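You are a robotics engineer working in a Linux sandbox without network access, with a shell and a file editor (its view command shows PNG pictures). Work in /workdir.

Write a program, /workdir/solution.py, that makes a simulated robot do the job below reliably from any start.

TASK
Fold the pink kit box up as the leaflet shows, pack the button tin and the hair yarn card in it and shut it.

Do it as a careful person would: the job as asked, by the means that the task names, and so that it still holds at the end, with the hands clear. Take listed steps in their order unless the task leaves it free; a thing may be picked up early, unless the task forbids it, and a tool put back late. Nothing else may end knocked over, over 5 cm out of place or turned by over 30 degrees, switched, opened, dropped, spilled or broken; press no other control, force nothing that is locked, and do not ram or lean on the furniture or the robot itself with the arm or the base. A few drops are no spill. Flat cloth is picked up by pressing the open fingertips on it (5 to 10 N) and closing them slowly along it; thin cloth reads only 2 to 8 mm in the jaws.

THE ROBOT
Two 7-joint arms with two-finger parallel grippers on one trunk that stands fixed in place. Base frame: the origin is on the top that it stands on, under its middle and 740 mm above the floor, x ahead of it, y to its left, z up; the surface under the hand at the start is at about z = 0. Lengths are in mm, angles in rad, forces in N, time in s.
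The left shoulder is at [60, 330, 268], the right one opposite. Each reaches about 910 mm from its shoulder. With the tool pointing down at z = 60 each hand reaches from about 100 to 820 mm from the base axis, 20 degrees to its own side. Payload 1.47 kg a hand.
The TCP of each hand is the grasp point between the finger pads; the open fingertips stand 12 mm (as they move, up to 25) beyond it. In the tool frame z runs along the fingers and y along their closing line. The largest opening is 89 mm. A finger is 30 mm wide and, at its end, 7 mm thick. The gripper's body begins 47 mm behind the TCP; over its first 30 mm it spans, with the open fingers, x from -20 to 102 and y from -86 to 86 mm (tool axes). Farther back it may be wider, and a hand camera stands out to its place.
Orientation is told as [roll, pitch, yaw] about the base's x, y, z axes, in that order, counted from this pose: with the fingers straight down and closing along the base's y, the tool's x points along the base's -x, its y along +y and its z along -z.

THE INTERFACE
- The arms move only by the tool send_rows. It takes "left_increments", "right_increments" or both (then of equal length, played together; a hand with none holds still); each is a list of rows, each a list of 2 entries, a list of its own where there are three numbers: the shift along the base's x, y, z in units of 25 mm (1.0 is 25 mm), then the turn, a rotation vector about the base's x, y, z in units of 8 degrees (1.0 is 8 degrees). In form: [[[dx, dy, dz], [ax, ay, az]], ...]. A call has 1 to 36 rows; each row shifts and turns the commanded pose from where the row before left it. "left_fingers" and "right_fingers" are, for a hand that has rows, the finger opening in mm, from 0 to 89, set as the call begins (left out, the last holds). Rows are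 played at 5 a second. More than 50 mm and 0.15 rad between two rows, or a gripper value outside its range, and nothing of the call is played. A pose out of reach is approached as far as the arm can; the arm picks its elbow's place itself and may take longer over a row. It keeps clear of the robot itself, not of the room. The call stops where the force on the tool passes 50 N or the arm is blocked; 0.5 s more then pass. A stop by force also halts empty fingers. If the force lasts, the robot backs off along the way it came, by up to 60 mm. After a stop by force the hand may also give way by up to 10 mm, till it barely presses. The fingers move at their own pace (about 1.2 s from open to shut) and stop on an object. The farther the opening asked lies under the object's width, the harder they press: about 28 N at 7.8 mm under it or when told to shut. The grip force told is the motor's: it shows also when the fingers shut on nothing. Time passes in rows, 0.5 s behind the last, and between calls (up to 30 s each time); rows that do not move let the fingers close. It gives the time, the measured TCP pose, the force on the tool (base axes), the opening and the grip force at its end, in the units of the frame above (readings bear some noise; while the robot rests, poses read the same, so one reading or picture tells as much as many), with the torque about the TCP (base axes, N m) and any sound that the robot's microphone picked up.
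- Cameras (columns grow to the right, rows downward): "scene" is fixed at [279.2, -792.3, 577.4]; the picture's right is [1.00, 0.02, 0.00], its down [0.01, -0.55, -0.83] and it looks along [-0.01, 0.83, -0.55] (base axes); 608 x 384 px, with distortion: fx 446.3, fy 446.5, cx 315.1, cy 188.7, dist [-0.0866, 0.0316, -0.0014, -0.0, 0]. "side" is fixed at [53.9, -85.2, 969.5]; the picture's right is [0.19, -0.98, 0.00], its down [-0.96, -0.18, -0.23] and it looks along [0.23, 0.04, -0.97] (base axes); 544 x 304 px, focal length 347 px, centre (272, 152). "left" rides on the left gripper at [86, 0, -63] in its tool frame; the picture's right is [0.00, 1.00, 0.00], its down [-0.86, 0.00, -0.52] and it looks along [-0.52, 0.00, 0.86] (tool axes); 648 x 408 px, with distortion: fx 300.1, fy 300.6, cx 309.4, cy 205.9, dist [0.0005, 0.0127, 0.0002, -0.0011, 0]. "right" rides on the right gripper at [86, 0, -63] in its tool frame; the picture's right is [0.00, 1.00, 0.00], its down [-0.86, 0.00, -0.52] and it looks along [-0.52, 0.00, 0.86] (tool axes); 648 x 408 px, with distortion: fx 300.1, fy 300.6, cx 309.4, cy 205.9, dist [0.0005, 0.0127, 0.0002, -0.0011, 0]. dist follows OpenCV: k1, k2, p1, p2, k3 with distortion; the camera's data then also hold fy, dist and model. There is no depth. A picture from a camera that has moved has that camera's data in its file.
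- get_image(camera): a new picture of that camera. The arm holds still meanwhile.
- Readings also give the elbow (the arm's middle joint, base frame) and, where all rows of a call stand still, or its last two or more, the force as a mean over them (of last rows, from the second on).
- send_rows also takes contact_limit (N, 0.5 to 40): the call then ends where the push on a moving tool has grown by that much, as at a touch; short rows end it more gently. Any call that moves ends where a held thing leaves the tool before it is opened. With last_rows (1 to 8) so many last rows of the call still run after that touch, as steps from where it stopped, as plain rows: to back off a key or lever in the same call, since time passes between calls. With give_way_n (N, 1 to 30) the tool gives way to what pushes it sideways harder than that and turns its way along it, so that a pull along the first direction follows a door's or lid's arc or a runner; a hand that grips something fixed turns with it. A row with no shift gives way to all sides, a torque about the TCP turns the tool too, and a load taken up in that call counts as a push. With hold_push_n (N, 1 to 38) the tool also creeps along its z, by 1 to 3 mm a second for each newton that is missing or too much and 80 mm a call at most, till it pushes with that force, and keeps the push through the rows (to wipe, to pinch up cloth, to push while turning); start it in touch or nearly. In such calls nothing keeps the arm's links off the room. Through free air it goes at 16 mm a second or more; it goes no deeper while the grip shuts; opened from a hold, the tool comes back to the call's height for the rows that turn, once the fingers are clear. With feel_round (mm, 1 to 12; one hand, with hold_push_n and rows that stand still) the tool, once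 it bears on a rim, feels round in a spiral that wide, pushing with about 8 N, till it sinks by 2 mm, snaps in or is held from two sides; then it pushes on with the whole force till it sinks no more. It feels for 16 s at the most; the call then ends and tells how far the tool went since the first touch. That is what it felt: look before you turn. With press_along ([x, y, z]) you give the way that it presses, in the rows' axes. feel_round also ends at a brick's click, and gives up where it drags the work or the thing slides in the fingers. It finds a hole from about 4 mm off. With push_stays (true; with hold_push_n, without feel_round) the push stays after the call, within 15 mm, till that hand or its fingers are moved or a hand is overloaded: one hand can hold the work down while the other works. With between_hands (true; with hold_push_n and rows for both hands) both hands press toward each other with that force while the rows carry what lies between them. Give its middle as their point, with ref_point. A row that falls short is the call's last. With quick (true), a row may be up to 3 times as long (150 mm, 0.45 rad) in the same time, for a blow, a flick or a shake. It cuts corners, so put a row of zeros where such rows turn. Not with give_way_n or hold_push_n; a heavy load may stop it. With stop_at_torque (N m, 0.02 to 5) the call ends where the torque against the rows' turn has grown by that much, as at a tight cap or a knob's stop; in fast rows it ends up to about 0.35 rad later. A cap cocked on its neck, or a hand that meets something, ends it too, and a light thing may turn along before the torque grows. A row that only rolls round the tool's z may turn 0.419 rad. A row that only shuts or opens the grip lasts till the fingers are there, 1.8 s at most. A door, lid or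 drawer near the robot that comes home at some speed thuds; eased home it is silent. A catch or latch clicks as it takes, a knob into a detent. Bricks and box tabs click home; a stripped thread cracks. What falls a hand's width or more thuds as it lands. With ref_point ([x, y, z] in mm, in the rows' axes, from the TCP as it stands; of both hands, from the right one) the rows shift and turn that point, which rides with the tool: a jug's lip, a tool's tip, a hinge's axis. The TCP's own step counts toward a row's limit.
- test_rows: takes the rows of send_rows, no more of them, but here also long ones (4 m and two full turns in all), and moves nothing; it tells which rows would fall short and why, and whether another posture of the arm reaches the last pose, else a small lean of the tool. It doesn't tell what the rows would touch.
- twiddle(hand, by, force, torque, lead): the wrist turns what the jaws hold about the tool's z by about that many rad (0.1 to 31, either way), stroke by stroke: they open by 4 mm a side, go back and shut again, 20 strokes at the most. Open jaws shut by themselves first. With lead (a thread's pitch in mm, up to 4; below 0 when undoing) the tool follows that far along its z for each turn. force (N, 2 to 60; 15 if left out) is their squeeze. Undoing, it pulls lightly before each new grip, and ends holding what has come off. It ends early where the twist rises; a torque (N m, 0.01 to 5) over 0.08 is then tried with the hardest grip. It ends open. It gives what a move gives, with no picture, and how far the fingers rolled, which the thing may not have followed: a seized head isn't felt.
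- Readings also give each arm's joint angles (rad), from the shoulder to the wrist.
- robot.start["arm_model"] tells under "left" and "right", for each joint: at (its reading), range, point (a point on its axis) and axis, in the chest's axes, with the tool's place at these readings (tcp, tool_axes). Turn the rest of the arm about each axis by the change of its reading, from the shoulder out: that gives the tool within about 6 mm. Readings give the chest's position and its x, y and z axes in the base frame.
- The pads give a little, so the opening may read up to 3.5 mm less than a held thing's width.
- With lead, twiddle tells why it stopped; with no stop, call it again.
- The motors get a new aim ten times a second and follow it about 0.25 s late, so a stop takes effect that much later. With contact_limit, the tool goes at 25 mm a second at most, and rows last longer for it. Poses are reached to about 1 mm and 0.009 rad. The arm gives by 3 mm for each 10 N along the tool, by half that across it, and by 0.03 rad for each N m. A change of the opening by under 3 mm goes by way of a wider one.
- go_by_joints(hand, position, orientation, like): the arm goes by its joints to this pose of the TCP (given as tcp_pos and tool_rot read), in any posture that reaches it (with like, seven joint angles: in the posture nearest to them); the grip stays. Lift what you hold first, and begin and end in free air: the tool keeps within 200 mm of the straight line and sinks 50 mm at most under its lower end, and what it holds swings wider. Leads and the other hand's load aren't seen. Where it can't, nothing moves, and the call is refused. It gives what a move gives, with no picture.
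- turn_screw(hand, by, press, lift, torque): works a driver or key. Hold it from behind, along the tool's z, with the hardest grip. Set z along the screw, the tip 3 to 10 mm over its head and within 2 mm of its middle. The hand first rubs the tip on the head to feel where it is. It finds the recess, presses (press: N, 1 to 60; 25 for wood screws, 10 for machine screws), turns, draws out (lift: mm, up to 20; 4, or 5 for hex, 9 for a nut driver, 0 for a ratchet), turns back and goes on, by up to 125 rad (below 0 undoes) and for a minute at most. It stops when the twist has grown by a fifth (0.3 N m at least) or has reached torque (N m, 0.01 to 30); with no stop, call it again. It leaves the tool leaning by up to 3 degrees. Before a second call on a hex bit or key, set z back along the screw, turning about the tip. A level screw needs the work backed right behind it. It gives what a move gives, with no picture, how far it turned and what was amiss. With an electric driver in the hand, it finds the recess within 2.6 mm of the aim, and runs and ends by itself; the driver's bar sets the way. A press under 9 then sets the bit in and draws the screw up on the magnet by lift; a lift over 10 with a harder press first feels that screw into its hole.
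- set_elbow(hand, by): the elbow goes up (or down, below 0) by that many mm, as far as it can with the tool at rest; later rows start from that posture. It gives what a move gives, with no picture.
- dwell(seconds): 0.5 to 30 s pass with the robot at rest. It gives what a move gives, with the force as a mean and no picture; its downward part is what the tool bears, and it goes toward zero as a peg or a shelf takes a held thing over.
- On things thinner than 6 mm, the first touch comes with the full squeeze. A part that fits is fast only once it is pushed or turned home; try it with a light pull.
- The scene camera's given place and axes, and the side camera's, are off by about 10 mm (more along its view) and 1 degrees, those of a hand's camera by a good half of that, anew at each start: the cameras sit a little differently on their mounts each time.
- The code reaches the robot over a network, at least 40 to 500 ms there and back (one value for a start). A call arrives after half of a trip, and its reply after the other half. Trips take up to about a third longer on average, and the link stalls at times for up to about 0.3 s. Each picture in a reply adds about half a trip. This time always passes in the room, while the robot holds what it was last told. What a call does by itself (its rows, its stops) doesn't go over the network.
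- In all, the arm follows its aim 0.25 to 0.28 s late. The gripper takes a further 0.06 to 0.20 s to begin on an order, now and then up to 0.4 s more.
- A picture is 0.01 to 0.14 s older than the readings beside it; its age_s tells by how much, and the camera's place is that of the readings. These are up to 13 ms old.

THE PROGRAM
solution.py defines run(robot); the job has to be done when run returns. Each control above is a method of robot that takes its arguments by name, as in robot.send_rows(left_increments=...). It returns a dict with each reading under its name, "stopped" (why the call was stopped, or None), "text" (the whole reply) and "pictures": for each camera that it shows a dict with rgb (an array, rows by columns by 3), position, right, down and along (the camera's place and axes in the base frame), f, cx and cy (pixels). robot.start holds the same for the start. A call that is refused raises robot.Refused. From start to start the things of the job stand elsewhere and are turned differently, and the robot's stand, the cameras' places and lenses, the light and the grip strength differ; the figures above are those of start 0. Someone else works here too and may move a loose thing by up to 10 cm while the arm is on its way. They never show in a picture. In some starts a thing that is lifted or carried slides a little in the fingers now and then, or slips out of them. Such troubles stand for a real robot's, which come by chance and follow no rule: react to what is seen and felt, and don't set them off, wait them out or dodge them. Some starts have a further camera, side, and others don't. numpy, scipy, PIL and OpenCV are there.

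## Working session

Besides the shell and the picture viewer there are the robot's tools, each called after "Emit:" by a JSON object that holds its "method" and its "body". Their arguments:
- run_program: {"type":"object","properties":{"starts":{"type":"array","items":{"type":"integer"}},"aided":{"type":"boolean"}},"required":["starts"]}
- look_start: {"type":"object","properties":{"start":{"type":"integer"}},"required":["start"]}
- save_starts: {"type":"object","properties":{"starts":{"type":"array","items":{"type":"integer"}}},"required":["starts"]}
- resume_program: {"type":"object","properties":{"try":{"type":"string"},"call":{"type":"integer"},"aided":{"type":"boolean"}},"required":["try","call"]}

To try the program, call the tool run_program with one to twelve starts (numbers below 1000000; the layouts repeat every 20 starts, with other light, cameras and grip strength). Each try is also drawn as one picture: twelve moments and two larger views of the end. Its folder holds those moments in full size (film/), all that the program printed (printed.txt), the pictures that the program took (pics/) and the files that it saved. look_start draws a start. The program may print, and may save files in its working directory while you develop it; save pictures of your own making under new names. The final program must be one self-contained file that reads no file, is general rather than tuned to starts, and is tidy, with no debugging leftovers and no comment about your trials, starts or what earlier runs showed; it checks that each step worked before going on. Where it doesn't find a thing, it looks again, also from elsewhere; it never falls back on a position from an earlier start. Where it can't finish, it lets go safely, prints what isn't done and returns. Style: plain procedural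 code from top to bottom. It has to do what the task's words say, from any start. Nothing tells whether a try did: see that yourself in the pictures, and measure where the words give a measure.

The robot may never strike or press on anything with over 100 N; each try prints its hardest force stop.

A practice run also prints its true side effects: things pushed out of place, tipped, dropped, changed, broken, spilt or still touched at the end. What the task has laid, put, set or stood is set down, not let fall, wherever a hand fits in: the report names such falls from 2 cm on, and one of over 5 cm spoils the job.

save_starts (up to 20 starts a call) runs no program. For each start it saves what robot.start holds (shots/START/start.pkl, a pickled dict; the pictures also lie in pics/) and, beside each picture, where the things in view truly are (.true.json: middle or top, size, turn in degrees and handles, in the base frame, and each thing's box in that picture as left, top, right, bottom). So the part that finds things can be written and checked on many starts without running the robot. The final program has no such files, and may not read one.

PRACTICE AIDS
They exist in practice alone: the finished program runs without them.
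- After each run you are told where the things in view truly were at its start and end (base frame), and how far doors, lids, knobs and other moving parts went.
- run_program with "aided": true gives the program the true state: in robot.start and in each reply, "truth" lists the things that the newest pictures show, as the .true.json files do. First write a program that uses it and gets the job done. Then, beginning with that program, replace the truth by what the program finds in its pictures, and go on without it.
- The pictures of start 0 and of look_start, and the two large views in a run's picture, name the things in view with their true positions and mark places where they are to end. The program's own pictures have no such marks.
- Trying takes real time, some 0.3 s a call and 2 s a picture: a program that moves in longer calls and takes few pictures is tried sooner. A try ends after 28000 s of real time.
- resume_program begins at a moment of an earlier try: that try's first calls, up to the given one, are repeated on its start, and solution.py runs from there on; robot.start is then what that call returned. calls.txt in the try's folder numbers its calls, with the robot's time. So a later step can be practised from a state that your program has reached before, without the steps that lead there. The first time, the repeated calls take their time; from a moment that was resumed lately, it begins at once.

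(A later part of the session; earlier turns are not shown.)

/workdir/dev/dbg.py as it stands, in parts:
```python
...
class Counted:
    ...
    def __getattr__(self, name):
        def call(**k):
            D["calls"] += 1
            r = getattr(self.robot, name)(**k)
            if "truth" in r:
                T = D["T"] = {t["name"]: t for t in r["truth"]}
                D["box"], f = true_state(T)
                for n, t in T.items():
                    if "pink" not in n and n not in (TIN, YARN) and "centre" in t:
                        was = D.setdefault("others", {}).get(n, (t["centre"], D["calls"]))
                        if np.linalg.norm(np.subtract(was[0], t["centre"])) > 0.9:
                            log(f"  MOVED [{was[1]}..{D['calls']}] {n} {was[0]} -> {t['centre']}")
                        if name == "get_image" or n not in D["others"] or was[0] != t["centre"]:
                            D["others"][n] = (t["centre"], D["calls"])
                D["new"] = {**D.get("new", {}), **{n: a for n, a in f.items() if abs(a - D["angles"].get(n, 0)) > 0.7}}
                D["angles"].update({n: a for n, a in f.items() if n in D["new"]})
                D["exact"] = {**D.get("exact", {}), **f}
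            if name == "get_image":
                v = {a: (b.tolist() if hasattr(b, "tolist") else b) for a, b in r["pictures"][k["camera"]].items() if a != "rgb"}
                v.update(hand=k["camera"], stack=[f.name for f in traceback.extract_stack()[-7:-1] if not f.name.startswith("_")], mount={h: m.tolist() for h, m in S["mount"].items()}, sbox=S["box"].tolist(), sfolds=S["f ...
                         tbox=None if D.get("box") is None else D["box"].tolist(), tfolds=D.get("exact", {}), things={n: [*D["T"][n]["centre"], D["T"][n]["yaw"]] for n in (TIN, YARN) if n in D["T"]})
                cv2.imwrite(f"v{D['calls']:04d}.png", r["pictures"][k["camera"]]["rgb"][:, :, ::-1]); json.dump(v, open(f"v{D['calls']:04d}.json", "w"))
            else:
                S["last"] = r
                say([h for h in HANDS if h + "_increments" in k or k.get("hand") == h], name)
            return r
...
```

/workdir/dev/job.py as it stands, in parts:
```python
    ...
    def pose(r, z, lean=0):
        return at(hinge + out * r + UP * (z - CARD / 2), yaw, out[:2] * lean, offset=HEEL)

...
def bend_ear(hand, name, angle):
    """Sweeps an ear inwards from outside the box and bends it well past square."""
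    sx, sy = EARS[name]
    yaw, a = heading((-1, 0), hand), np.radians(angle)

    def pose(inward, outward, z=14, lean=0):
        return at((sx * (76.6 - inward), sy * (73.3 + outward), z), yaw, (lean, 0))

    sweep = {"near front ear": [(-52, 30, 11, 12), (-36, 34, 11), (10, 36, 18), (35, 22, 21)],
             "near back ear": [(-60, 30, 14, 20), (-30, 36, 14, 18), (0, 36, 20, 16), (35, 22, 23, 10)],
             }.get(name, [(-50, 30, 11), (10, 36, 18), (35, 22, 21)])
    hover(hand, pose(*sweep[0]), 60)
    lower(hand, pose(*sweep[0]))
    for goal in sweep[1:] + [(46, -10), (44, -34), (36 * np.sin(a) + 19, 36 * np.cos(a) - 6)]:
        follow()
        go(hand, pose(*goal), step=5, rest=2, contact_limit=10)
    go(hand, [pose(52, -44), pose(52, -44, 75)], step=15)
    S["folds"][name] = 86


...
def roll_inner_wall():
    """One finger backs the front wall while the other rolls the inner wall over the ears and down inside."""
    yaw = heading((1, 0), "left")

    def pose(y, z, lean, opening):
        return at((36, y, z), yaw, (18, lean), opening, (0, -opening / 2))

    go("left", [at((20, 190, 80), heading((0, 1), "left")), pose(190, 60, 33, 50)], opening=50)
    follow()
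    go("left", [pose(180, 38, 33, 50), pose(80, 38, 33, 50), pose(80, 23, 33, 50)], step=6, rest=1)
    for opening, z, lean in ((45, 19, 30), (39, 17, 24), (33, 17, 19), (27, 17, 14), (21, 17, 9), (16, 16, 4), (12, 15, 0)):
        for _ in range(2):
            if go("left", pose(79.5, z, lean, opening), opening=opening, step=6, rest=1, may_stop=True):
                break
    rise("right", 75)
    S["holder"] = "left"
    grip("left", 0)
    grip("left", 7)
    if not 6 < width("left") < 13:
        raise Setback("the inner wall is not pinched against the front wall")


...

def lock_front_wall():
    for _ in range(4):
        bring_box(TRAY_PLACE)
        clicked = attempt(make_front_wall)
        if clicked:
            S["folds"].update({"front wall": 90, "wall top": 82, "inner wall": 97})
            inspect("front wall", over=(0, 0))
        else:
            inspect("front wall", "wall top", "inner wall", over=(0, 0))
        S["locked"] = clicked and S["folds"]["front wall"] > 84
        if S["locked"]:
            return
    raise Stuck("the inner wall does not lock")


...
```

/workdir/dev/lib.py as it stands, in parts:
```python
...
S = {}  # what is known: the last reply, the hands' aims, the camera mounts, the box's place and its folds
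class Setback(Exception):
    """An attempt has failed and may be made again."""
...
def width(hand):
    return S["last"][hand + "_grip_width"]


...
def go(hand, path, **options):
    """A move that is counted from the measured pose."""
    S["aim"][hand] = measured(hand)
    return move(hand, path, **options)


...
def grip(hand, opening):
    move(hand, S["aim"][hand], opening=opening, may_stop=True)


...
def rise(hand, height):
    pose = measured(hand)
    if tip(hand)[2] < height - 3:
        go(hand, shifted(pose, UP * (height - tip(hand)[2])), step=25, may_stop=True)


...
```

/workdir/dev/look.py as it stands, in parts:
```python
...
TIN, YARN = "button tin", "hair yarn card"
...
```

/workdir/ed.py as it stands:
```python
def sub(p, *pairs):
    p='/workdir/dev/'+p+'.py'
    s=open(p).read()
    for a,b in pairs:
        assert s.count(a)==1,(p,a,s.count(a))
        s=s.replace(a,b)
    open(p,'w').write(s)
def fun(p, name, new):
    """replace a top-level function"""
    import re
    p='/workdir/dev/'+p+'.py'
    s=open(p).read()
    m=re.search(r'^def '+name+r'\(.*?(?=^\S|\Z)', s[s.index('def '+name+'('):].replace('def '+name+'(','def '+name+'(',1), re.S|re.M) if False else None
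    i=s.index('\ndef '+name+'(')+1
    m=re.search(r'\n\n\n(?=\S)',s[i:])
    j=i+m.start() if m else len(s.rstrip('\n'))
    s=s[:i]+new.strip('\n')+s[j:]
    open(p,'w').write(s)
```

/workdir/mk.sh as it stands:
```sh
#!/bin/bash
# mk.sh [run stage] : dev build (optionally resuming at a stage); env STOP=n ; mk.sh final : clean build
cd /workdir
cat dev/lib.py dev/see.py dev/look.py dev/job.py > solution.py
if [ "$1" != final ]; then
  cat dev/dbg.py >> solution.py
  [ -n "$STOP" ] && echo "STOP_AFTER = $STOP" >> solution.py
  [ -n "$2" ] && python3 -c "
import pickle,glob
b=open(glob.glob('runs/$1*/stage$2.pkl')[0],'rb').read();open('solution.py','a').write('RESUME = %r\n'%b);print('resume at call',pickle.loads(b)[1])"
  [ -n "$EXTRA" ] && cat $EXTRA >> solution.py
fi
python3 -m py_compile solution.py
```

```bash
cd /workdir; F='s/stopped in row//; s/the force on the tool changed by as much as was asked; the/CONTACT/; s/POSTURE[-0-9. ]*z[0-9]*//; s/make_front_wall\///; s/(left hand): the held thing left the tool; the commanded pose is now the/LEFT/'; awk '/STAGE 4/{f=1} /STAGE 5/{f=0} f' runs/053_start38/log.txt | grep -E "roll_inner|PRINT|FIT.*inspect|press_tabs \||raise_front_wall \| l 1[0-9.]* (6|14)" | sed "$F" | cut -c1-170; for s in 17 7 19; do echo == $s; grep -E "roll_inner" runs/053_start$s/log.txt | sed "$F" | cut -c1-150; done; echo; awk '/STAGE 3/{f=1} f' runs/053_start24/log.txt | grep -E -B3 -A3 "PRINT" | sed "$F" | cut -c1-170 | head -30
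```

```text
[297] raise_front_wall | l 16.1 146.2 56.5 F 1.2 2.4 0.9   iw=34.2 wt=25.9 fw=24.1
[300] raise_front_wall | l 14.3 68.2 61.3 F 2.0 0.8 2.3   iw=33.6 wt=53.7 fw=79.0 ffe=88.4 nfe=88.4
[302] roll_inner_wall | l 39.1 169.5 74.1 F -0.1 -0.5 -0.4 w49.5 g0.0   
[303] roll_inner_wall | l 38.9 59.1 37.9 F 0.4 2.8 3.5 w50.7 g0.9   ffe=93.5 wt=62.2 iw=35.3 fw=90.6 fs=86.6 ns=86.4 nfe=93.8
[304] roll_inner_wall | l 38.4 60.5 30.4 F -0.2 0.4 0.8 w45.8 g2.3 STOP  3 LEFT   ffe=92.0 wt=80.3 iw=31.4 fs=88.6 ns=88.6 nfe=92.0
[305] roll_inner_wall | l 38.4 60.5 30.5 F 2.3 1.0 2.1 w45.6 g1.5   
[306] roll_inner_wall | l 37.7 63.1 24.9 F 0.9 2.3 5.1 w37.9 g2.5   ffe=90.2 wt=93.1 fw=89.2 iw=34.6 fs=89.6 ns=89.6 nfe=90.2
[307] roll_inner_wall | l 36.7 63.8 22.6 F 3.4 3.0 1.7 w34.8 g2.5   ffe=89.5 wt=96.9 iw=38.6 nfe=89.5
[308] roll_inner_wall | l 36.2 67.2 20.6 F 0.8 4.1 3.1 w27.3 g4.9   iw=51.7
[309] roll_inner_wall | l 36.0 69.0 18.4 F -0.5 6.1 6.1 w22.7 g4.7   iw=60.1
[310] roll_inner_wall | l 36.0 69.3 17.8 F -1.4 3.1 7.3 w22.7 g11.7   iw=61.5
[311] roll_inner_wall | l 36.2 69.6 18.0 F -0.3 -2.2 8.6 w22.7 g19.8   iw=62.3
[312] roll_inner_wall/rise | r -3.5 -14.7 64.0 F -0.5 0.9 -0.3   wt=96.2
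[313] roll_inner_wall/grip | l 36.2 69.8 18.0 F -0.6 -2.2 8.8 w21.9 g19.1   iw=63.0
[314] roll_inner_wall/grip | l 36.1 69.6 18.2 F -0.5 0.4 1.2 w20.9 g16.7   wt=91.4 iw=69.8
PRINT Setback: the inner wall is not pinched against the front wall
  FIT [321] inspect l 307.5 -102.9 1.5 err 2.1 -1.3 -0.2 ag 0.76 n215 d0.20 fw -4.0(50.4)+-8.7 wt 0.0(56.2)+-30.0 iw 0.0(40.8)+-30.0 | 
  FIT [321] inspect l 307.5 -103.0 1.5 err 2.2 -1.3 -0.2 ag 0.94 n255 d0.20 fw 50.2(50.4)+-2.0 wt 59.7(56.2)+-8.5 iw 38.2(40.8)+-8.5 | 
[330] roll_inner_wall | l 29.2 181.7 77.7 F 0.1 0.2 -0.5 w49.8 g0.2   
[331] roll_inner_wall | l 40.8 168.9 73.8 F 0.1 -0.6 0.2 w49.8 g0.1   
[332] roll_inner_wall | l 38.7 59.5 36.2 F 0.2 3.6 1.5 w50.7 g1.4   ffe=89.6 wt=60.0 iw=41.9 fw=89.3 fs=88.6 nfe=89.6
[333] roll_inner_wall | l 38.3 61.3 31.1 F -0.6 6.2 4.3 w44.3 g2.9   wt=66.9 iw=46.7 fw=90.5
[334] roll_inner_wall | l 37.9 61.7 24.7 F 0.7 6.2 4.6 w40.8 g3.4   wt=75.1 iw=52.1 fw=89.8
[335] roll_inner_wall | l 37.5 63.9 22.2 F 0.7 4.3 2.6 w35.4 g3.8   wt=81.7 iw=55.0
[336] roll_inner_wall | l 36.7 68.3 19.7 F 0.3 -2.3 0.5 w27.9 g1.4 STOP  2 LEFT   wt=88.4 fw=88.0 iw=62.4 fs=89.3
[337] roll_inner_wall | l 36.8 68.6 19.5 F 0.0 -2.1 0.4 w27.9 g0.1 STOP  1 LEFT   
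[338] roll_inner_wall | l 36.7 70.0 18.6 F 1.1 -0.2 -0.4 w21.9 g2.1   wt=89.9 iw=69.2
[339] roll_inner_wall | l 36.7 70.5 18.4 F 0.7 0.3 3.9 w20.8 g10.0   iw=71.6
[340] roll_inner_wall | l 36.9 70.6 18.8 F -0.1 0.8 10.3 w20.4 g20.1   fw=88.7
[341] roll_inner_wall/rise | r -1.3 -14.1 65.0 F 0.8 0.6 -0.2   wt=89.2 iw=72.8
[342] roll_inner_wall/grip | l 36.9 70.7 18.7 F 0.1 0.4 10.8 w20.4 g19.6   
[343] roll_inner_wall/grip | l 36.8 70.4 19.0 F -0.3 0.4 1.6 w18.9 g16.5   wt=84.8 iw=79.8
PRINT Setback: the inner wall is not pinched against the front wall
  FIT [350] inspect l 309.7 -98.3 2.4 err 1.5 -1.2 -0.2 ag 0.90 n254 d0.20 fw 49.5(51.6)+-1.9 wt 68.4(56.2)+-8.7 iw 36.1(46.5)+-8.9 | 
  FIT [350] inspect l 309.7 -98.3 2.4 err 1.5 -1.2 -0.2 ag 0.88 n248 d0.21 fw 58.7(51.6)+-3.8 wt 23.6(56.2)+-20.6 iw 80.7(46.5)+-20.0 | 
  FIT [362] inspect l 295.6 -103.3 -0.0 err 1.6 -1.2 -0.0 ag 0.96 n288 d0.11 | 
[371] roll_inner_wall | l 28.5 181.6 76.4 F -0.0 0.1 0.2 w50.3 g0.1   
[372] roll_inner_wall | l 40.8 168.0 72.2 F -0.1 -0.7 -0.1 w50.3 g0.0   
[373] roll_inner_wall | l 37.5 61.8 37.2 F -0.2 8.1 1.6 w56.2 g8.9   ffe=88.2 iw=52.1 fw=73.2 fs=88.6 ns=88.8 nfe=88.3
[374] roll_inner_wall | l 38.7 59.5 31.0 F -2.0 5.7 3.0 w46.0 g2.4   ffe=90.0 wt=62.9 iw=49.7 fw=90.5 nfe=90.0
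[375] roll_inner_wall | l 38.4 63.0 25.7 F -0.3 2.3 -0.1 w37.2 g1.6 STOP  2 LEFT   wt=73.4 iw=57.7 fw=89.0
[376] roll_inner_wall | l 38.9 63.0 25.9 F 2.2 3.7 0.9 w40.2 g2.3   ffe=89.2 wt=70.8 iw=59.4 fw=84.2 nfe=89.2
[377] roll_inner_wall | l 38.4 65.3 22.3 F 0.5 1.7 0.0 w32.1 g2.6 STOP  2 LEFT   wt=78.1 iw=64.4 fw=86.6
[378] roll_inner_wall | l 37.8 64.7 22.7 F 1.2 1.8 -0.1 w33.9 g2.0   wt=76.6 iw=63.2
[379] roll_inner_wall | l 37.4 66.5 20.6 F 0.9 3.7 0.7 w28.3 g2.6   wt=80.5 iw=68.4 fw=87.3
[380] roll_inner_wall | l 36.6 69.2 18.9 F 2.0 4.9 1.8 w21.6 g3.5   wt=85.9 iw=73.8 fw=88.4
[381] roll_inner_wall | l 36.2 70.2 18.3 F 2.3 2.9 4.6 w20.0 g9.3   wt=87.7 iw=75.0
[382] roll_inner_wall | l 36.1 70.2 17.9 F 1.3 0.4 8.4 w20.0 g19.4   wt=85.9 iw=77.3
[383] roll_inner_wall/rise | r -0.5 -15.8 65.0 F -1.0 0.7 0.5   wt=84.1 iw=80.3
[384] roll_inner_wall/grip | l 36.1 70.6 17.9 F 1.1 0.9 9.9 w19.3 g19.5   
[385] roll_inner_wall/grip | l 36.2 70.2 18.3 F -0.3 0.7 1.4 w17.6 g16.1   wt=80.9 iw=85.9
PRINT Setback: the inner wall is not pinched against the front wall
  FIT [393] inspect l 296.7 -100.7 0.9 err 0.9 -1.4 -0.0 ag 0.90 n230 d0.20 fw 51.0(51.8)+-0.7 wt 84.0(56.2)+-10.2 iw 22.3(50.6)+-12.2 | 
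[401] roll_inner_wall | l 25.6 181.0 78.6 F 0.2 0.2 0.7 w50.3 g0.1   
[402] roll_inner_wall | l 38.9 168.6 75.2 F 0.7 -0.3 -0.3 w50.3 g0.0   
[403] roll_inner_wall | l 37.7 59.9 36.5 F -0.1 4.1 1.0 w51.1 g1.5   ffe=89.2 fw=85.5 nfe=89.2
[404] roll_inner_wall | l 37.9 60.5 30.6 F 0.1 3.7 2.8 w46.2 g2.0   wt=61.4 iw=54.3 fw=87.7
[405] roll_inner_wall | l 37.7 62.4 24.2 F -0.1 5.3 3.1 w40.0 g2.3   wt=70.1 iw=61.4 fw=86.4
[406] roll_inner_wall | l 37.5 64.9 21.5 F 1.8 7.3 2.4 w32.5 g4.6   wt=75.2 iw=67.2 fw=87.7
[407] roll_inner_wall | l 36.7 66.9 19.4 F 1.5 4.4 -0.8 w25.5 g1.9   ffe=90.8 wt=80.8 fw=90.5 iw=71.4 nfe=90.6
[408] roll_inner_wall | l 35.4 68.3 19.6 F 0.1 7.1 1.9 w23.3 g5.0 STOP  2 LEFT   ffe=89.5 iw=75.6 fw=88.4 nfe=89.5
[409] roll_inner_wall | l 35.4 68.5 19.5 F -2.8 6.9 2.6 w23.2 g5.4   
[410] roll_inner_wall | l 35.8 70.1 17.9 F -3.8 4.9 6.1 w19.5 g7.9   wt=85.4 iw=78.5
[411] roll_inner_wall | l 36.0 70.6 17.4 F -3.2 3.9 9.0 w18.8 g19.9   wt=81.0 iw=84.4 fw=89.4
[412] roll_inner_wall/rise | r -1.3 -16.8 65.1 F 0.2 0.7 -0.3   wt=77.3 iw=91.3
[413] roll_inner_wall/grip | l 37.4 70.9 17.3 F -2.1 2.6 8.8 w14.1 g19.2   wt=71.4 iw=101.1 fbe=83.5
[414] roll_inner_wall/grip | l 37.6 71.5 16.9 F -0.3 -0.2 0.1 w9.6 g4.6   iw=108.1
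[415] press_tabs | r -44.2 71.1 57.8 F -0.2 -0.6 0.4   wt=73.5 iw=106.7 nbe=83.1
  FIT [434] inspect l 300.8 -102.5 0.5 err 1.8 -0.6 -0.2 ag 0.96 n239 d0.21 fw 89.4(89.4)+-0.3 | 
== 17
[310] roll_inner_wall | l 37.5 168.6 73.1 F 0.2 0.9 0.2 w50.1 g0.1   iw=43.0 fw=30.7
[311] roll_inner_wall | l 38.1 58.4 36.7 F 1.2 -0.3 2.2 w50.5 g0.9   ffe=90.3 wt=18.7 iw=85.3 fw=90.4 fs=85.8 ns=85.8 nfe=90.3
[312] roll_inner_wall | l 37.4 59.9 30.0 F -0.4 -0.3 3.3 w46.0 g0.4   ffe=89.6 iw=98.9 fw=89.7 nfe=89.6
[313] roll_inner_wall | l 37.6 63.2 24.6 F -0.4 -0.5 2.5 w39.4 g1.0   iw=114.2 fw=87.8
[314] roll_inner_wall | l 37.9 63.0 23.0 F 1.5 -2.3 1.3 w33.7 g1.8   iw=119.9 fw=88.9
[315] roll_inner_wall | l 36.1 65.0 21.6 F 0.0 -4.2 0.7 w27.9 g2.0   wt=19.7 iw=127.7 fw=90.4 fs=86.5 ns=86.5
[316] roll_inner_wall | l 36.6 67.3 18.9 F 0.1 -5.2 1.5 w22.0 g4.7   wt=31.8 iw=125.6
[317] roll_inner_wall | l 36.6 68.3 18.7 F 1.3 -0.6 1.4 w20.2 g9.2 STOP  1 LEFT   wt=35.4
[318] roll_inner_wall | l 36.6 69.8 17.8 F 0.2 -2.9 1.6 w17.2 g4.4   wt=42.6 iw=123.3 fs=87.3 ns=87.3
[319] roll_inner_wall | l 36.8 72.1 16.5 F 0.5 -2.3 5.6 w12.3 g3.4   wt=51.9 iw=121.8
[320] roll_inner_wall/rise | r -1.6 -16.6 65.4 F -0.3 0.9 1.3   iw=119.8 wt=54.6
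[321] roll_inner_wall/grip | l 35.0 74.9 12.8 F 0.2 0.3 0.9 w9.3 g28.1   iw=122.1 wt=57.1 bw=-0.8
[322] roll_inner_wall/grip | l 34.9 75.0 12.8 F -0.0 0.3 0.2 w9.3 g7.2   iw=120.4 wt=58.8
== 7
[291] roll_inner_wall | l 38.9 169.7 73.3 F -0.4 -0.5 -0.2 w50.3 g0.1   
[292] roll_inner_wall | l 39.2 59.3 37.2 F 1.2 0.5 3.0 w50.6 g0.7   ffe=90.0 wt=17.7 iw=84.8 fw=90.5 fs=88.8 nfe=90.0
[293] roll_inner_wall | l 38.2 61.4 30.5 F -0.3 3.4 6.6 w43.6 g3.4   iw=102.1 fw=88.7
[294] roll_inner_wall | l 37.7 61.9 25.1 F 0.9 3.5 5.6 w39.3 g2.5   iw=112.5 fw=90.5
[295] roll_inner_wall | l 37.1 64.2 22.0 F 1.9 4.5 5.1 w32.8 g3.7   wt=16.5 iw=123.7
[296] roll_inner_wall | l 37.0 66.4 19.7 F 1.1 4.5 5.7 w27.1 g3.5   iw=132.8
[297] roll_inner_wall | l 33.9 67.8 17.6 F 1.4 1.7 -0.2 w24.2 g6.0 STOP  2 LEFT   iw=135.9 wt=18.5 fs=89.5
[298] roll_inner_wall | l 34.0 68.3 17.6 F -3.0 0.7 -4.0 w23.3 g6.1   wt=20.0
[299] roll_inner_wall | l 35.2 70.1 17.3 F -5.0 -1.1 0.1 w19.6 g9.9   iw=132.9 wt=28.1
[300] roll_inner_wall | l 35.7 71.7 16.8 F -5.3 -2.7 2.6 w16.9 g14.9   iw=130.7 wt=35.3
[301] roll_inner_wall/rise | r -3.4 -16.6 61.9 F -0.1 -0.2 -1.1   iw=127.9 wt=41.3 fs=90.2
[302] roll_inner_wall/grip | l 39.3 75.2 16.4 F -0.2 0.8 3.0 w11.4 g27.5   wt=49.6 iw=125.9
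[303] roll_inner_wall/grip | l 39.2 74.9 16.3 F 0.1 -0.2 0.6 w9.7 g8.2   wt=56.4 iw=121.5
== 19
[307] roll_inner_wall | l 38.3 170.9 73.4 F -0.0 -0.6 0.7 w51.0 g0.1   iw=40.1 fw=33.9
[308] roll_inner_wall | l 39.4 59.7 38.0 F 0.9 0.3 2.5 w50.9 g1.3   ffe=90.6 wt=19.9 iw=81.9 fw=90.5 fs=85.6 ns=85.8 nfe=90.4
[309] roll_inner_wall | l 38.0 59.4 30.0 F 0.6 1.5 2.1 w45.4 g0.9   ffe=89.1 iw=100.2 fw=85.8 nfe=89.1
[310] roll_inner_wall | l 37.6 61.6 24.9 F 0.5 -1.0 3.4 w39.0 g1.0   iw=112.3 fw=87.0
[311] roll_inner_wall | l 37.0 64.3 21.5 F 2.6 -1.9 1.6 w33.2 g1.2   wt=19.1 iw=122.9 fw=89.0 fs=86.9 ns=86.9
[312] roll_inner_wall | l 35.8 65.6 20.9 F 0.8 -2.8 0.9 w27.1 g1.4   ffe=89.8 iw=129.6 fw=90.3 nfe=89.8
[313] roll_inner_wall | l 36.3 67.4 18.7 F 1.1 -5.8 2.3 w21.8 g4.3   wt=28.8 iw=128.1
[314] roll_inner_wall | l 36.2 70.2 17.6 F 1.1 -6.6 0.0 w17.6 g5.0   wt=38.2 iw=126.3 fs=87.8 ns=87.8
[315] roll_inner_wall | l 36.3 71.5 16.5 F 1.6 -1.9 -0.1 w15.3 g7.4 STOP  1 LEFT   wt=43.6 iw=124.9
[316] roll_inner_wall | l 36.2 71.7 16.3 F 1.2 -0.6 1.0 w14.3 g4.7   iw=123.4 wt=47.3
[317] roll_inner_wall/rise | r -2.2 -13.2 62.7 F 1.2 -0.0 -0.1   wt=48.4
[318] roll_inner_wall/grip | l 35.2 72.6 15.4 F 0.3 0.4 1.5 w9.3 g24.9   iw=121.7 wt=57.5 bw=-0.9
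[319] roll_inner_wall/grip | l 35.3 72.6 15.4 F 0.0 -0.1 0.4 w9.7 g5.6   iw=120.4

  FIT [197] confirm l 300.5 -101.1 0.4 err 2.1 1.6 0.1 ag 1.00 n150 d0.17 | 
[198] bend_ear/hover | l 128.1 104.0 60.2 F 0.5 -0.4 -0.5 j 0.4 0.3 0.4   
[199] bend_ear/lower | l 125.8 102.4 18.8 F -0.8 0.5 0.5 STOP  10 (left hand): CONTACT   
PRINT Setback: the left hand was stopped:  10 (left hand): CONTACT commanded pose now lies on the row's line, as far along as the tool got
[200] fold_ears/rise | l 125.9 103.5 90.1 F -0.5 -0.1 -0.7   
[201] fold_ears/go_home | l 181.7 339.6 240.5 F 0.0 0.1 0.1 j 0.1 -0.2 0.1   
[202] fold_ears/rise | r -1.0 -59.1 83.8 F 0.3 -0.1 -0.3   
--
[230] bend_back_ears/bend_ear | r -107.0 -108.6 14.2 F -0.1 0.3 -0.0    nbe=-1.6 bw=0.0 ns=92.1
[231] bend_back_ears/bend_ear | r -76.9 -110.3 19.3 F -2.2 -0.3 0.1    nbe=24.3 fw=0.9 bw=-5.2 ns=104.9 lid=3.4
[232] bend_back_ears/bend_ear | r -64.5 -105.3 21.1 F -2.0 -1.5 0.5  STOP  5 (right hand): CONTACT   nbe=44.8 bw=-4.3 ns=96.7 lid=2.1
PRINT Setback: the right hand was stopped:  5 (right hand): CONTACT commanded pose now lies on the row's line, as far along as the tool got
[233] fold_ears/rise | r -64.9 -105.3 89.4 F -0.6 0.2 -0.4   fw=-0.1 nbe=8.3 bw=-0.2 ns=90.7
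[234] fold_ears/go_home | r 191.4 -299.0 296.2 F -0.0 -1.0 0.0 j 0.0 -0.1 -0.2   
[235] fold_ears/rise | l -3.5 136.7 78.8 F 0.8 -0.5 -1.4   
--
[386] roll_inner_wall/rise | r -5.3 -14.5 64.7 F 0.2 0.1 -0.2   
[387] roll_inner_wall/grip | l 35.8 73.2 18.5 F -1.0 0.6 4.2 w42.8 g21.2   
[388] roll_inner_wall/grip | l 35.8 73.2 18.6 F -0.2 -0.2 0.5 w42.8 g21.5   
PRINT Setback: the inner wall is not pinched against the front wall
[389] lock_front_wall/rise | r -4.9 -13.3 90.1 F -0.6 0.0 0.4   
[390] lock_front_wall/go_home | r 200.5 -299.6 295.7 F 0.9 -0.3 -0.1 j -0.3 -0.1 0.1   
[391] lock_front_wall/rise | l 36.4 73.7 88.7 F 0.4 0.3 -0.4 w42.6 g21.6   wt=5.2 fw=73.1 iw=68.8 fs=86.7
--
  FIT [402] inspect l 299.3 -102.6 0.2 err -25.7 -151.1 6.7 ag 0.00 n0 d200.00 fw 0.0(90.3)+-30.0 wt 0.0(-1.3)+-30.0 iw 0.0(8.4)+-30.0 | 
  FIT [402] inspect l 434.4 29.4 0.2 err 93.6 -4.6 6.7 ag 0.07 n19 d200.00 fw 0.0(90.3)+-30.0 wt 0.0(-1.3)+-30.0 iw 0.0(8.4)+-30.0 | 
  FIT [402] inspect l 437.1 -44.6 2.4 err 104.7 -77.9 8.9 ag 0.02 n5 d123.60 fw 50.9(90.3)+-25.8 wt -2.8(-1.3)+-28.0 iw -3.4(8.4)+-28.1 | 
PRINT Stopped: the box is not seen as it should be. Not done: lock the front wall, fold the wings and the flap, raise the back wall, pack the tin and the yarn card, shut 
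[403] go_home | l 181.6 343.6 240.9 F 0.7 -0.2 -1.1 w6.3 g27.2 j 0.3 -0.2 -0.1   
```

```bash
cd /workdir; F='s/stopped in row//; s/the force on the tool changed by as much as was asked; the/CONTACT/; s/POSTURE[-0-9. ]*z[0-9]*//; s/make_front_wall\///'; awk '/STAGE 2/{f=1} /STAGE 4/{f=0} f' runs/053_start24/log.txt | grep -E "ffe=|fbe=|nbe=|FIT.*inspect" | sed "$F" | cut -c1-150 | head -42; echo; for d in runs/05[0-3]*; do grep -E "roll_inner_wall \|" $d/log.txt | awk -v d=$d '{ if ($0 ~ /w5[0-9]\.[0-9] g/ && $6<70) print d, $0}' | head -1 | grep -oE "^runs/[0-9_a-z]*|(wt|iw|fw)=[0-9.]*" | tr '\n' ' '; echo; done | grep wt= | awk '{print}' | sed 's/runs\///' | paste - - -
```

```text
[111] fold_upright/bend_over | r 60.0 0.2 23.2 F 6.1 -5.2 12.2   fs=143.5 ffe=-18.6 fbe=-18.6
[112] fold_upright/bend_over | r 57.0 0.3 19.1 F 4.9 -7.0 17.1   fs=150.7 ffe=-41.6 fbe=-41.6
[113] fold_upright/bend_over | r 54.6 0.3 13.9 F 3.0 -2.3 12.1   fs=159.4 ffe=-73.0 fbe=-73.0
[114] fold_upright/bend_over | r 54.6 0.3 13.9 F 3.5 -1.4 9.8   ffe=-73.7 fbe=-73.7
[115] fold_upright/bend_over | r 101.3 -1.5 61.6 F -0.2 1.2 -0.9   fs=90.3 ffe=-37.5 fbe=-37.5
  FIT [122] inspect l 283.4 -173.2 -33.8 err 1.5 1.0 -0.0 ag 0.94 n194 d0.18 fs 91.8(90.2)+-0.3 | 
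  FIT [135] inspect l 295.2 -102.5 -0.1 err 2.1 0.4 -0.1 ag 0.89 n268 d0.13 | 
[178] fold_upright/bend_over | l -59.9 -0.6 23.4 F -8.0 3.7 12.0   ns=144.7 nbe=-21.4 nfe=-21.5
[179] fold_upright/bend_over | l -56.5 -0.7 18.3 F -8.8 3.6 14.1   ns=153.1 nbe=-50.4 nfe=-50.4
[180] fold_upright/bend_over | l -54.7 -0.7 14.8 F -5.3 0.9 9.3   ns=158.8 nbe=-71.3 nfe=-71.4
[182] fold_upright/bend_over | l -102.5 4.1 61.2 F 0.6 0.6 -0.7   ns=90.5 nfe=-36.7 nbe=-36.7
  FIT [188] inspect l 298.3 -102.8 0.2 err 1.3 0.6 0.0 ag 0.91 n303 d0.17 ns 90.9(90.2)+-0.3 | 
  FIT [188] inspect l 298.3 -102.8 0.2 err 1.3 0.6 0.0 ag 0.91 n303 d0.17 ns 90.9(90.2)+-0.3 | 
  FIT [206] inspect l 299.7 -101.9 0.5 err 0.8 0.6 0.1 ag 0.97 n315 d0.16 fs 90.4(90.2)+-0.2 ns 91.5(90.2)+-0.3 | 
[218] bend_back_ears/bend_ear | r 66.5 -109.2 17.7 F 0.9 -0.3 -0.0   fbe=41.9
[219] bend_back_ears/bend_ear | r 42.1 -95.2 20.4 F 0.3 -0.7 0.0   fbe=81.4 bw=-0.8 fs=92.2
[220] bend_back_ears/bend_ear | r 29.3 -63.2 14.1 F -0.1 -0.5 -0.3    fbe=126.1 fs=91.2
[221] bend_back_ears/bend_ear | r 33.3 -39.3 14.3 F -0.5 -0.5 -0.0    fbe=149.0 fs=87.6
[222] bend_back_ears/bend_ear | r 44.1 -33.1 13.9 F -0.3 -0.4 -0.1    fbe=162.3 fs=84.7
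[223] bend_back_ears/bend_ear | r 24.6 -29.4 75.9 F 0.2 0.4 0.0   fbe=87.3 fs=82.3
[230] bend_back_ears/bend_ear | r -107.0 -108.6 14.2 F -0.1 0.3 -0.0    nbe=-1.6 bw=0.0 ns=92.1
[231] bend_back_ears/bend_ear | r -76.9 -110.3 19.3 F -2.2 -0.3 0.1    nbe=24.3 fw=0.9 bw=-5.2 ns=104.9 lid=3.4
[232] bend_back_ears/bend_ear | r -64.5 -105.3 21.1 F -2.0 -1.5 0.5  STOP  5 (right hand): CONTACT   nbe=44.8 bw=-4.3 ns=96.7 lid=2.1
[233] fold_ears/rise | r -64.9 -105.3 89.4 F -0.6 0.2 -0.4   fw=-0.1 nbe=8.3 bw=-0.2 ns=90.7
  FIT [237] inspect l 307.8 -103.7 1.9 err 1.6 0.2 -0.1 ag 0.81 n256 d0.19 fs 91.2(89.6)+-0.3 ns 91.1(90.6)+-0.3 | 
  FIT [237] inspect l 306.8 -103.3 2.2 err 0.5 0.6 0.1 ag 0.86 n267 d0.17 fs 89.7(89.6)+-0.3 ns 92.1(90.6)+-0.3 | 
  FIT [258] inspect l 306.8 -103.4 2.2 err 0.5 0.6 0.2 ag 0.92 n242 d0.13 | 
[262] hold/bear_down | r 0.6 -56.4 7.9 F -0.1 0.6 1.8 STOP  3 (right hand): CONTACT   fbe=84.8 fs=90.6
[269] bend_front_ears/bend_ear | l 67.0 109.8 18.0 F 0.6 0.3 -0.1   ffe=41.5
[270] bend_front_ears/bend_ear | l 41.0 95.2 20.8 F 0.1 0.8 -0.2   ffe=79.8
[271] bend_front_ears/bend_ear | l 31.4 63.1 14.3 F 0.2 0.4 0.0   ffe=123.8
[272] bend_front_ears/bend_ear | l 32.2 39.2 14.2 F -0.7 -0.0 0.3   ffe=146.1
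[273] bend_front_ears/bend_ear | l 44.4 34.1 13.1 F -0.2 -0.1 -0.2   ffe=161.4
[274] bend_front_ears/bend_ear | l 24.8 28.6 75.2 F 0.1 0.8 0.3   ffe=86.1
[283] bend_front_ears/bend_ear | l -25.2 29.0 74.2 F -0.3 -0.7 -0.3   fbe=84.1 nfe=85.9 ns=77.1
  FIT [290] inspect l 310.0 -102.6 2.7 err 0.3 0.4 0.3 ag 0.97 n282 d0.18 fs 91.1(91.1)+-0.2 ns 79.6(77.1)+-0.3 | 
  FIT [290] inspect l 310.0 -102.6 2.7 err 0.3 0.4 0.3 ag 0.97 n282 d0.18 fs 91.1(91.1)+-0.2 ns 79.6(77.1)+-0.3 | 
[306] bend_back_ears/bend_ear | r -107.4 -110.2 14.9 F -0.2 -0.2 -0.1    nbe=9.1 ns=80.5
[307] bend_back_ears/bend_ear | r -76.4 -109.7 20.1 F -0.2 -0.4 0.3    nbe=38.2 ns=91.9
[308] bend_back_ears/bend_ear | r -41.5 -94.7 23.4 F 0.5 -0.6 0.0   nbe=82.6
[309] bend_back_ears/bend_ear | r -30.8 -62.9 13.1 F -0.0 -0.6 0.4    nbe=125.1 ns=91.2
[310] bend_back_ears/bend_ear | r -32.1 -40.0 14.0 F 0.4 -0.2 0.2   nbe=145.4 ns=87.6

050_start0 wt=17.2 iw=86.2 fw=90.5 	050_start10 wt=21.2 iw=81.5 fw=90.5 	050_start13 wt=19.1 iw=82.9 fw=90.5 
050_start14 wt=19.3 iw=82.0 fw=89.4 	050_start2 wt=28.7 iw=74.8 fw=90.7 	050_start3 wt=19.6 iw=82.9 fw=90.5 
050_start5 wt=18.1 iw=83.9 fw=90.5 	050_start6 wt=17.8 iw=84.9 fw=90.5 	050_start8 wt=62.2 iw=37.8 fw=90.7 
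050_start9 wt=17.8 iw=83.0 fw=90.5 	051_start1 wt=21.6 iw=81.4 fw=90.5 	051_start11 wt=65.7 iw=30.7 fw=90.5 
051_start12 wt=38.7 iw=66.2 fw=90.6 	051_start15 wt=18.9 iw=84.3 fw=90.6 	051_start16 wt=30.0 iw=70.3 fw=90.5 
051_start17 wt=22.0 iw=82.2 fw=90.6 	051_start18 wt=16.2 iw=87.1 fw=90.4 	051_start20 wt=15.3 iw=87.9 fw=89.9 
051_start33 wt=25.3 iw=76.9 fw=90.5 	051_start4 wt=54.7 iw=47.4 fw=87.9 	051_start7 wt=21.8 iw=82.0 fw=90.5 
052_start21 wt=18.3 iw=87.9 fw=89.8 	052_start22 wt=20.2 iw=82.5 fw=90.6 	052_start29 wt=24.9 iw=77.5 fw=90.5 
052_start30 wt=19.8 iw=85.7 fw=89.7 	053_start17 wt=18.7 iw=85.3 fw=90.4 	053_start19 wt=19.9 iw=81.9 fw=90.5 
053_start23 wt=19.1 iw=83.7 fw=90.3 	053_start24 wt=21.0 iw=81.3 fw=90.5 	053_start25 wt=48.2 iw=52.4 fw=90.5 
053_start26 wt=20.7 iw=82.5 fw=90.5 	053_start28 wt=14.6 iw=92.5 fw=86.5 	053_start30 wt=14.6 iw=94.4 fw=85.2 
053_start32 wt=20.9 iw=82.7 fw=90.5 	053_start38 wt=62.2 iw=35.3 fw=90.6 	053_start7 wt=17.7 iw=84.8 fw=90.5 
```

```bash
cd /workdir; F='s/stopped in row//; s/the force on the tool changed by as much as was asked; the/CONTACT/; s/POSTURE[-0-9. ]*z[0-9]*//; s/make_front_wall\///; s/(left hand): the held thing left the tool; the commanded pose is now the/LEFT/'; for r in 050_start8 051_start11; do echo $r; grep -E "roll_inner" runs/$r/log.txt | sed "$F" | cut -c1-140 | head -14; done; echo; sed -n '/^\[19[0-9]\]/p;/^\[22[4-9]\]/p' runs/053_start24/log.txt | sed "$F" | cut -c1-150; grep -h PRINT runs/05[013]*/log.txt | cut -c1-70 | sort | uniq -c | sort -rn
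```

```text
050_start8
[278] roll_inner_wall | l 39.0 168.4 74.2 F 0.9 0.7 -0.4 w49.1 g0.1   fw=36.8
[279] roll_inner_wall | l 38.7 59.5 38.1 F 0.7 1.7 4.5 w50.0 g1.3   ffe=95.3 wt=62.2 iw=37.8 fw=90.7 ns=86.9 nfe=95.3
[280] roll_inner_wall | l 37.8 60.1 31.8 F 0.6 0.4 2.0 w45.9 g2.1 STOP  3 LEFT   wt=70.0 iw=40.4 fs=86.9 nfe=93.3
[281] roll_inner_wall | l 38.0 60.4 30.6 F -1.2 0.8 4.8 w45.9 g1.9   wt=71.7
[282] roll_inner_wall | l 38.1 61.9 25.7 F 0.4 1.6 3.9 w39.6 g2.3   ffe=93.1 wt=84.6 iw=41.2 fs=88.7 ns=88.7
[283] roll_inner_wall | l 37.9 64.7 21.7 F 0.8 4.0 4.7 w32.4 g4.0   ffe=90.0 wt=96.4 fw=88.2 iw=43.2 fs=90.0 ns=90.0 nfe=90.0
[284] roll_inner_wall | l 37.5 66.1 20.1 F 1.5 3.2 2.6 w29.5 g4.6   iw=49.3
[285] roll_inner_wall | l 36.7 68.8 18.6 F 3.3 3.2 1.1 w23.0 g4.2   wt=97.4 iw=60.2
[286] roll_inner_wall | l 36.0 69.1 18.6 F 3.9 -0.7 5.2 w21.8 g16.2   wt=96.7 iw=62.0
[287] roll_inner_wall | l 36.3 69.5 19.0 F 0.3 -3.4 11.0 w21.8 g27.1   
[288] roll_inner_wall/rise | r -4.6 -17.1 64.3 F -1.2 -0.7 -0.1   wt=96.0 iw=63.3
[289] roll_inner_wall/grip | l 36.4 69.9 19.0 F 0.4 -3.7 10.8 w21.4 g27.1   
[290] roll_inner_wall/grip | l 36.4 69.7 19.4 F -0.5 1.1 1.9 w19.6 g21.3   wt=88.2 iw=74.6
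[305] roll_inner_wall | l 25.5 182.3 76.8 F 0.1 0.4 0.0 w49.3 g0.0   
051_start11
[293] roll_inner_wall | l 38.9 170.1 74.1 F 0.1 -0.0 0.5 w50.1 g0.1   
[294] roll_inner_wall | l 39.0 57.9 37.9 F 1.0 1.4 3.5 w50.7 g1.5   ffe=93.4 wt=65.7 iw=30.7 fw=90.5 nfe=90.1
[295] roll_inner_wall | l 38.4 59.7 32.2 F -0.5 -0.7 2.3 w48.5 g0.7 STOP  3 LEFT   wt=78.4 iw=28.7 fs=88.3
[296] roll_inner_wall | l 38.7 60.0 29.8 F 0.3 0.3 2.1 w44.7 g0.7   ffe=91.4 wt=83.9 fw=89.3
[297] roll_inner_wall | l 38.2 62.7 24.4 F 1.2 -0.1 2.3 w39.5 g1.5   ffe=89.5 wt=96.0 fw=87.7 iw=31.9 fs=89.9
[298] roll_inner_wall | l 37.5 63.8 23.0 F 2.4 -1.1 3.8 w33.6 g1.9   iw=40.3
[299] roll_inner_wall | l 35.9 66.2 20.3 F 0.9 -0.3 2.7 w27.7 g1.9   wt=97.0 fw=88.4 iw=51.4
[300] roll_inner_wall | l 35.4 68.6 18.9 F 1.1 -1.0 3.3 w21.7 g25.8   iw=62.6
[301] roll_inner_wall | l 34.9 68.8 17.3 F 0.3 -2.6 3.1 w21.9 g15.4 STOP  2 LEFT   wt=94.2 iw=65.5
[302] roll_inner_wall | l 34.9 68.8 17.7 F -0.5 -4.5 2.7 w21.9 g17.1   
[303] roll_inner_wall | l 35.6 70.1 18.3 F -3.5 -8.0 7.1 w20.8 g24.9   wt=90.2 iw=71.5
[304] roll_inner_wall/rise | r -4.5 -17.7 62.1 F -0.9 -0.1 0.0   wt=87.6 iw=74.7 fw=89.3
[305] roll_inner_wall/grip | l 38.3 74.3 18.4 F -1.5 -0.7 9.9 w20.1 g23.9   
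[306] roll_inner_wall/grip | l 38.3 75.2 18.6 F 0.1 0.2 0.2 w12.5 g15.0   wt=70.8 iw=103.9

[190] hover/go_home | r 199.6 -297.8 295.4 F -0.6 -0.5 0.6 j -0.2 -0.1 0.1   
[191] hold/hover | r -0.7 -55.4 71.4 F 0.1 0.3 -0.4 j 0.9 -0.3 -0.6   
[192] hold/lower | r 1.1 -57.4 11.5 F 0.1 -0.4 0.3   
[193] hold/bear_down | r 1.5 -57.4 7.9 F 0.6 -1.2 1.8 STOP  3 (right hand): CONTACT   
[194] bear_down/nudge | r 1.9 -57.4 6.5 F -6.4 -5.7 24.9   
[195] hold/bear_down | r 2.2 -57.2 6.5 F -7.2 -4.2 30.0   
[196] bend_front_ears/hover | l -0.9 129.8 110.0 F 0.0 -0.3 0.1 j 0.4 -0.2 0.5   
[198] bend_ear/hover | l 128.1 104.0 60.2 F 0.5 -0.4 -0.5 j 0.4 0.3 0.4   
[199] bend_ear/lower | l 125.8 102.4 18.8 F -0.8 0.5 0.5 STOP  10 (left hand): CONTACT   
[224] square_side/hover | r 115.2 -21.2 58.1 F 0.3 -0.1 -0.3 j 0.4 0.1 0.2   
[225] square_side/lower | r 114.9 -18.4 30.9 F 0.2 -0.4 -0.1   
[226] bend_back_ears/square_side | r 91.6 -20.7 29.7 F 0.5 0.3 -0.0   fs=89.6
[227] bend_back_ears/square_side | r 109.8 -20.0 74.7 F 0.3 -0.4 -0.2   
[228] bend_ear/hover | r -136.3 -104.2 60.4 F -0.3 0.1 0.4 j 0.5 -0.6 0.1    
[229] bend_ear/lower | r -136.3 -102.7 15.2 F -0.1 -0.7 -0.3    
     27 PRINT The box is folded, packed and shut.
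      6 PRINT FLAP_BEND 132
      5 PRINT Stopped: the lid does not stay shut. Not done: shut the lid.
      5 PRINT Setback: the right hand was stopped: stopped in row 14 (right ha
      5 PRINT Setback: the inner wall is not pinched against the front wall
      3 PRINT FLAP_BEND 142
      3 PRINT FLAP_BEND 122
      2 PRINT Stopped: the right hand was stopped: out of reach. Not done: fin
      2 PRINT Setback: the right hand was stopped: stopped in row 4 (right han
      2 PRINT Setback: the right hand was stopped: stopped in row 11 (right ha
      2 PRINT Setback: the left hand was stopped: stopped in row 6 (left hand)
      2 PRINT Setback: the left hand was stopped: out of reach
      2 PRINT Setback: the hair yarn card has slipped out
      2 PRINT Setback: the button tin has slipped out
      1 PRINT Stopped: there is no room to put the hair yarn card aside. Not d
      1 PRINT Stopped: the box is not seen as it should be. Not done: lock the
      1 PRINT Setback: the right hand was stopped: stopped in row 6 (right han
      1 PRINT Setback: the right hand was stopped: stopped in row 5 (right han
      1 PRINT Setback: the left hand was stopped: stopped in row 7 (left hand)
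      1 PRINT Setback: the left hand was stopped: stopped in row 3 (left hand)
      1 PRINT Setback: the left hand was stopped: stopped in row 10 (left hand
      1 PRINT Setback: the hair yarn card is not where it was seen
      1 PRINT Setback: the box is not where it was seen
```

```bash
cd /workdir; python3 - <<'E'
exec(open('/workdir/ed.py').read())
sub('job',('''    go("left", [pose(180, 38, 33, 50), pose(80, 38, 33, 50), pose(80, 23, 33, 50)], step=6, rest=1)
    for opening, z, lean in ((45, 19, 30), (39, 17, 24), (33, 17, 19), (27, 17, 14), (21, 17, 9), (16, 16, 4), (12, 15, 0)):
        for _ in range(2):
            if go("left", pose(79.5, z, lean, opening), opening=opening, step=6, rest=1, may_stop=True):
                break
    rise("right", 75)
    S["holder"] = "left"
    grip("left", 0)
    grip("left", 7)
    if not 6 < width("left") < 13:
        raise Setback("the inner wall is not pinched against the front wall")
''','''    def close_in(opening, z, lean):
        for _ in range(2):
            if go("left", pose(78.5, z, lean, max(opening, 12)), opening=opening, step=6, rest=1, may_stop=True):
                return

    go("left", [pose(180, 38, 33, 50), pose(79.5, 38, 33, 50), pose(79.5, 26, 33, 50)], step=6, rest=1)
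    for stage in ((42, 22, 30), (36, 19, 25), (31, 18, 19), (26, 17, 14), (21, 17, 9), (16, 17, 4), (12, 17, 0)):
        close_in(*stage)
    for z, lean in ((19, 5), (22, 10), (25, 10)):  # lifts the tabs where they scrape on the floor short of their slots
        if width("left") > 17.5:
            close_in(0, z, lean)
    close_in(0, 18, 0)
    rise("right", 75)
    S["holder"] = "left"
    grip("left", 0)
    grip("left", 7)
    if not 6 < width("left") < 13:
        grip("left", 65)
        raise Setback("the inner wall is not pinched against the front wall")
'''),
('''    close_in(0, 18, 0)
''',''),
('''            close_in(0, z, lean)
''','''            close_in(0, z, lean)
    close_in(12, 17, 0)
'''),
('''[(-52, 30, 11, 12), (-36, 34, 11),''','''[(-52, 24, 11, 12), (-36, 34, 11),'''),
('''[(-60, 30, 14, 20), (-30''','''[(-60, 25, 14, 20), (-30'''),
('''[(-50, 30, 11), (10, 36, 18)''','''[(-53, 26, 11), (10, 36, 18)'''),
('''def lock_front_wall():
    for _ in range(4):''','''def lock_front_wall():
    for _ in range(6):'''))
sub('dbg',('if "pink" not in n and n not in (TIN, YARN) and "centre" in t:','if "pink" not in n and n not in (TIN, YARN, "spool pin") and "centre" in t:'))
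E
grep -h MOVED runs/053*/log.txt | grep -v "spool pin" | cut -c1-120 | head; STOP=4 ./mk.sh 053_start38 4
```

```text
  MOVED [587..589] thread stand leaflet [683.0, 453.0, 133.0] -> [684.0, 453.0, 133.0]
  MOVED [589..590] thread stand leaflet [684.0, 453.0, 133.0] -> [684.0, 454.0, 133.0]
resume at call 258
```

Emit:
{"method": "resume_program", "body": {"try": "053_start38", "call": 258, "aided": true}}

```text
start 38: the program ran to its end; ended at 652 s after 81 calls; force stops 0; side effects: none; picture: runs/054_start38/film.png
truly, at the start (base frame, mm): pink kit box middle [198.0, -48.0, 2.0], turned -170.0 degrees; button tin middle [446.0, 59.0, 10.0], turned -86.0 degrees; pink kit box inside top [199.0, -49.0, 3.0], turned -170.0 degrees; hair yarn card middle [427.0, -160.0, 10.0], turned -66.0 degrees; kit box leaflet middle [607.0, -152.0, 133.0], turned -99.0 degrees; pink kit box left lid wing middle [320.0, -228.0, 2.0], turned to 0.0 degrees (shut 90.0, open 0.0); white mast rod middle [428.0, 337.0, 53.0], turned -99.0 degrees; thumb nut middle [370.0, 255.0, 8.0], turned -99.0 degrees; pink kit box left back ear middle [313.0, -129.0, 2.0], turned to 0.0 degrees (shut 90.0, open 0.0); pink kit box lid flap middle [246.0, -329.0, 2.0], turned to 0.0 degrees (shut 90.0, open 0.0); pink kit box lid middle [231.0, -240.0, 2.0], turned to 0.0 degrees (shut 90.0, open 0.0); thick mast rod middle [374.0, 345.0, 54.0], turned -99.0 degrees; pink kit box left front ear middle [280.0, 70.0, 2.0], turned to -0.0 degrees (shut 90.0, open 0.0); pink kit box left side middle [297.0, -31.0, 2.0], turned to -0.0 degrees (shut 90.0, open 0.0); pink kit box back wall middle [215.0, -146.0, 2.0], turned to -0.0 degrees (shut 90.0, open 0.0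); spool pin middle [320.0, 354.0, 40.0], turned -99.0 degrees
truly, at the end (base frame, mm): pink kit box middle [304.0, -102.0, 2.0], turned -179.0 degrees; button tin middle [548.0, 170.0, 10.0], turned -86.0 degrees; pink kit box inside top [304.0, -104.0, 3.0], turned -179.0 degrees; hair yarn card middle [468.0, 142.0, 10.0], turned -180.0 degrees; white mast rod middle [428.0, 337.0, 53.0], turned -99.0 degrees; thick mast rod middle [374.0, 345.0, 54.0], turned -99.0 degrees; thumb nut middle [370.0, 255.0, 8.0], turned -99.0 degrees; spool pin middle [320.0, 354.0, 40.0], turned -99.0 degrees; pin block middle [329.0, 352.0, 10.0], turned -99.0 degrees; spool pin middle [275.0, 361.0, 40.0], turned -99.0 degrees; thread stand leaflet middle [683.0, 453.0, 133.0], turned -99.0 degrees; pink kit box left lid wing middle [397.0, -299.0, 2.0], turned to 0.0 degrees (shut 90.0, open 0.0); thread guide ring middle [244.0, 260.0, 6.0], turned -99.0 degrees; kit box leaflet middle [607.0, -152.0, 133.0], turned -99.0 degrees; spool pin middle [231.0, 368.0, 40.0], turned -99.0 degrees; pink kit box lid flap middle [308.0, -388.0, 2.0], turned to 0.0 degrees (shut 90.0, open 0.0)
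truly, parts that move: pink kit box left lid wing turns from 90 (shut) to 0 (open) degrees: 0 at the start, 0 to 0 on the way, 0 at the end; pink kit box left back ear turns from 90 (shut) to 0 (open) degrees: 0 at the start, -71.4 to 159.4 on the way, 84.2 at the end; pink kit box lid flap turns from 90 (shut) to 0 (open) degrees: 0 at the start, 0 to 0 on the way, 0 at the end; pink kit box lid turns from 90 (shut) to 0 (open) degrees: 0 at the start, -0.5 to 0.2 on the way, 0 at the end; pink kit box left front ear turns from 90 (shut) to 0 (open) degrees: -0 at the start, -71.4 to 160.6 on the way, 89.6 at the end; pink kit box left side turns from 90 (shut) to 0 (open) degrees: -0 at the start, -0 to 158.6 on the way, 89.9 at the end; pink kit box back wall turns from 90 (shut) to 0 (open) degrees: -0 at the start, -1.4 to 0.3 on the way, -0 at the end; pink kit box front wall turns from 90 (shut) to 0 (open) degrees: -0 at the start, -0.1 to 90.7 on the way, 89.4 at the end
The box is folded, packed and shut.
```

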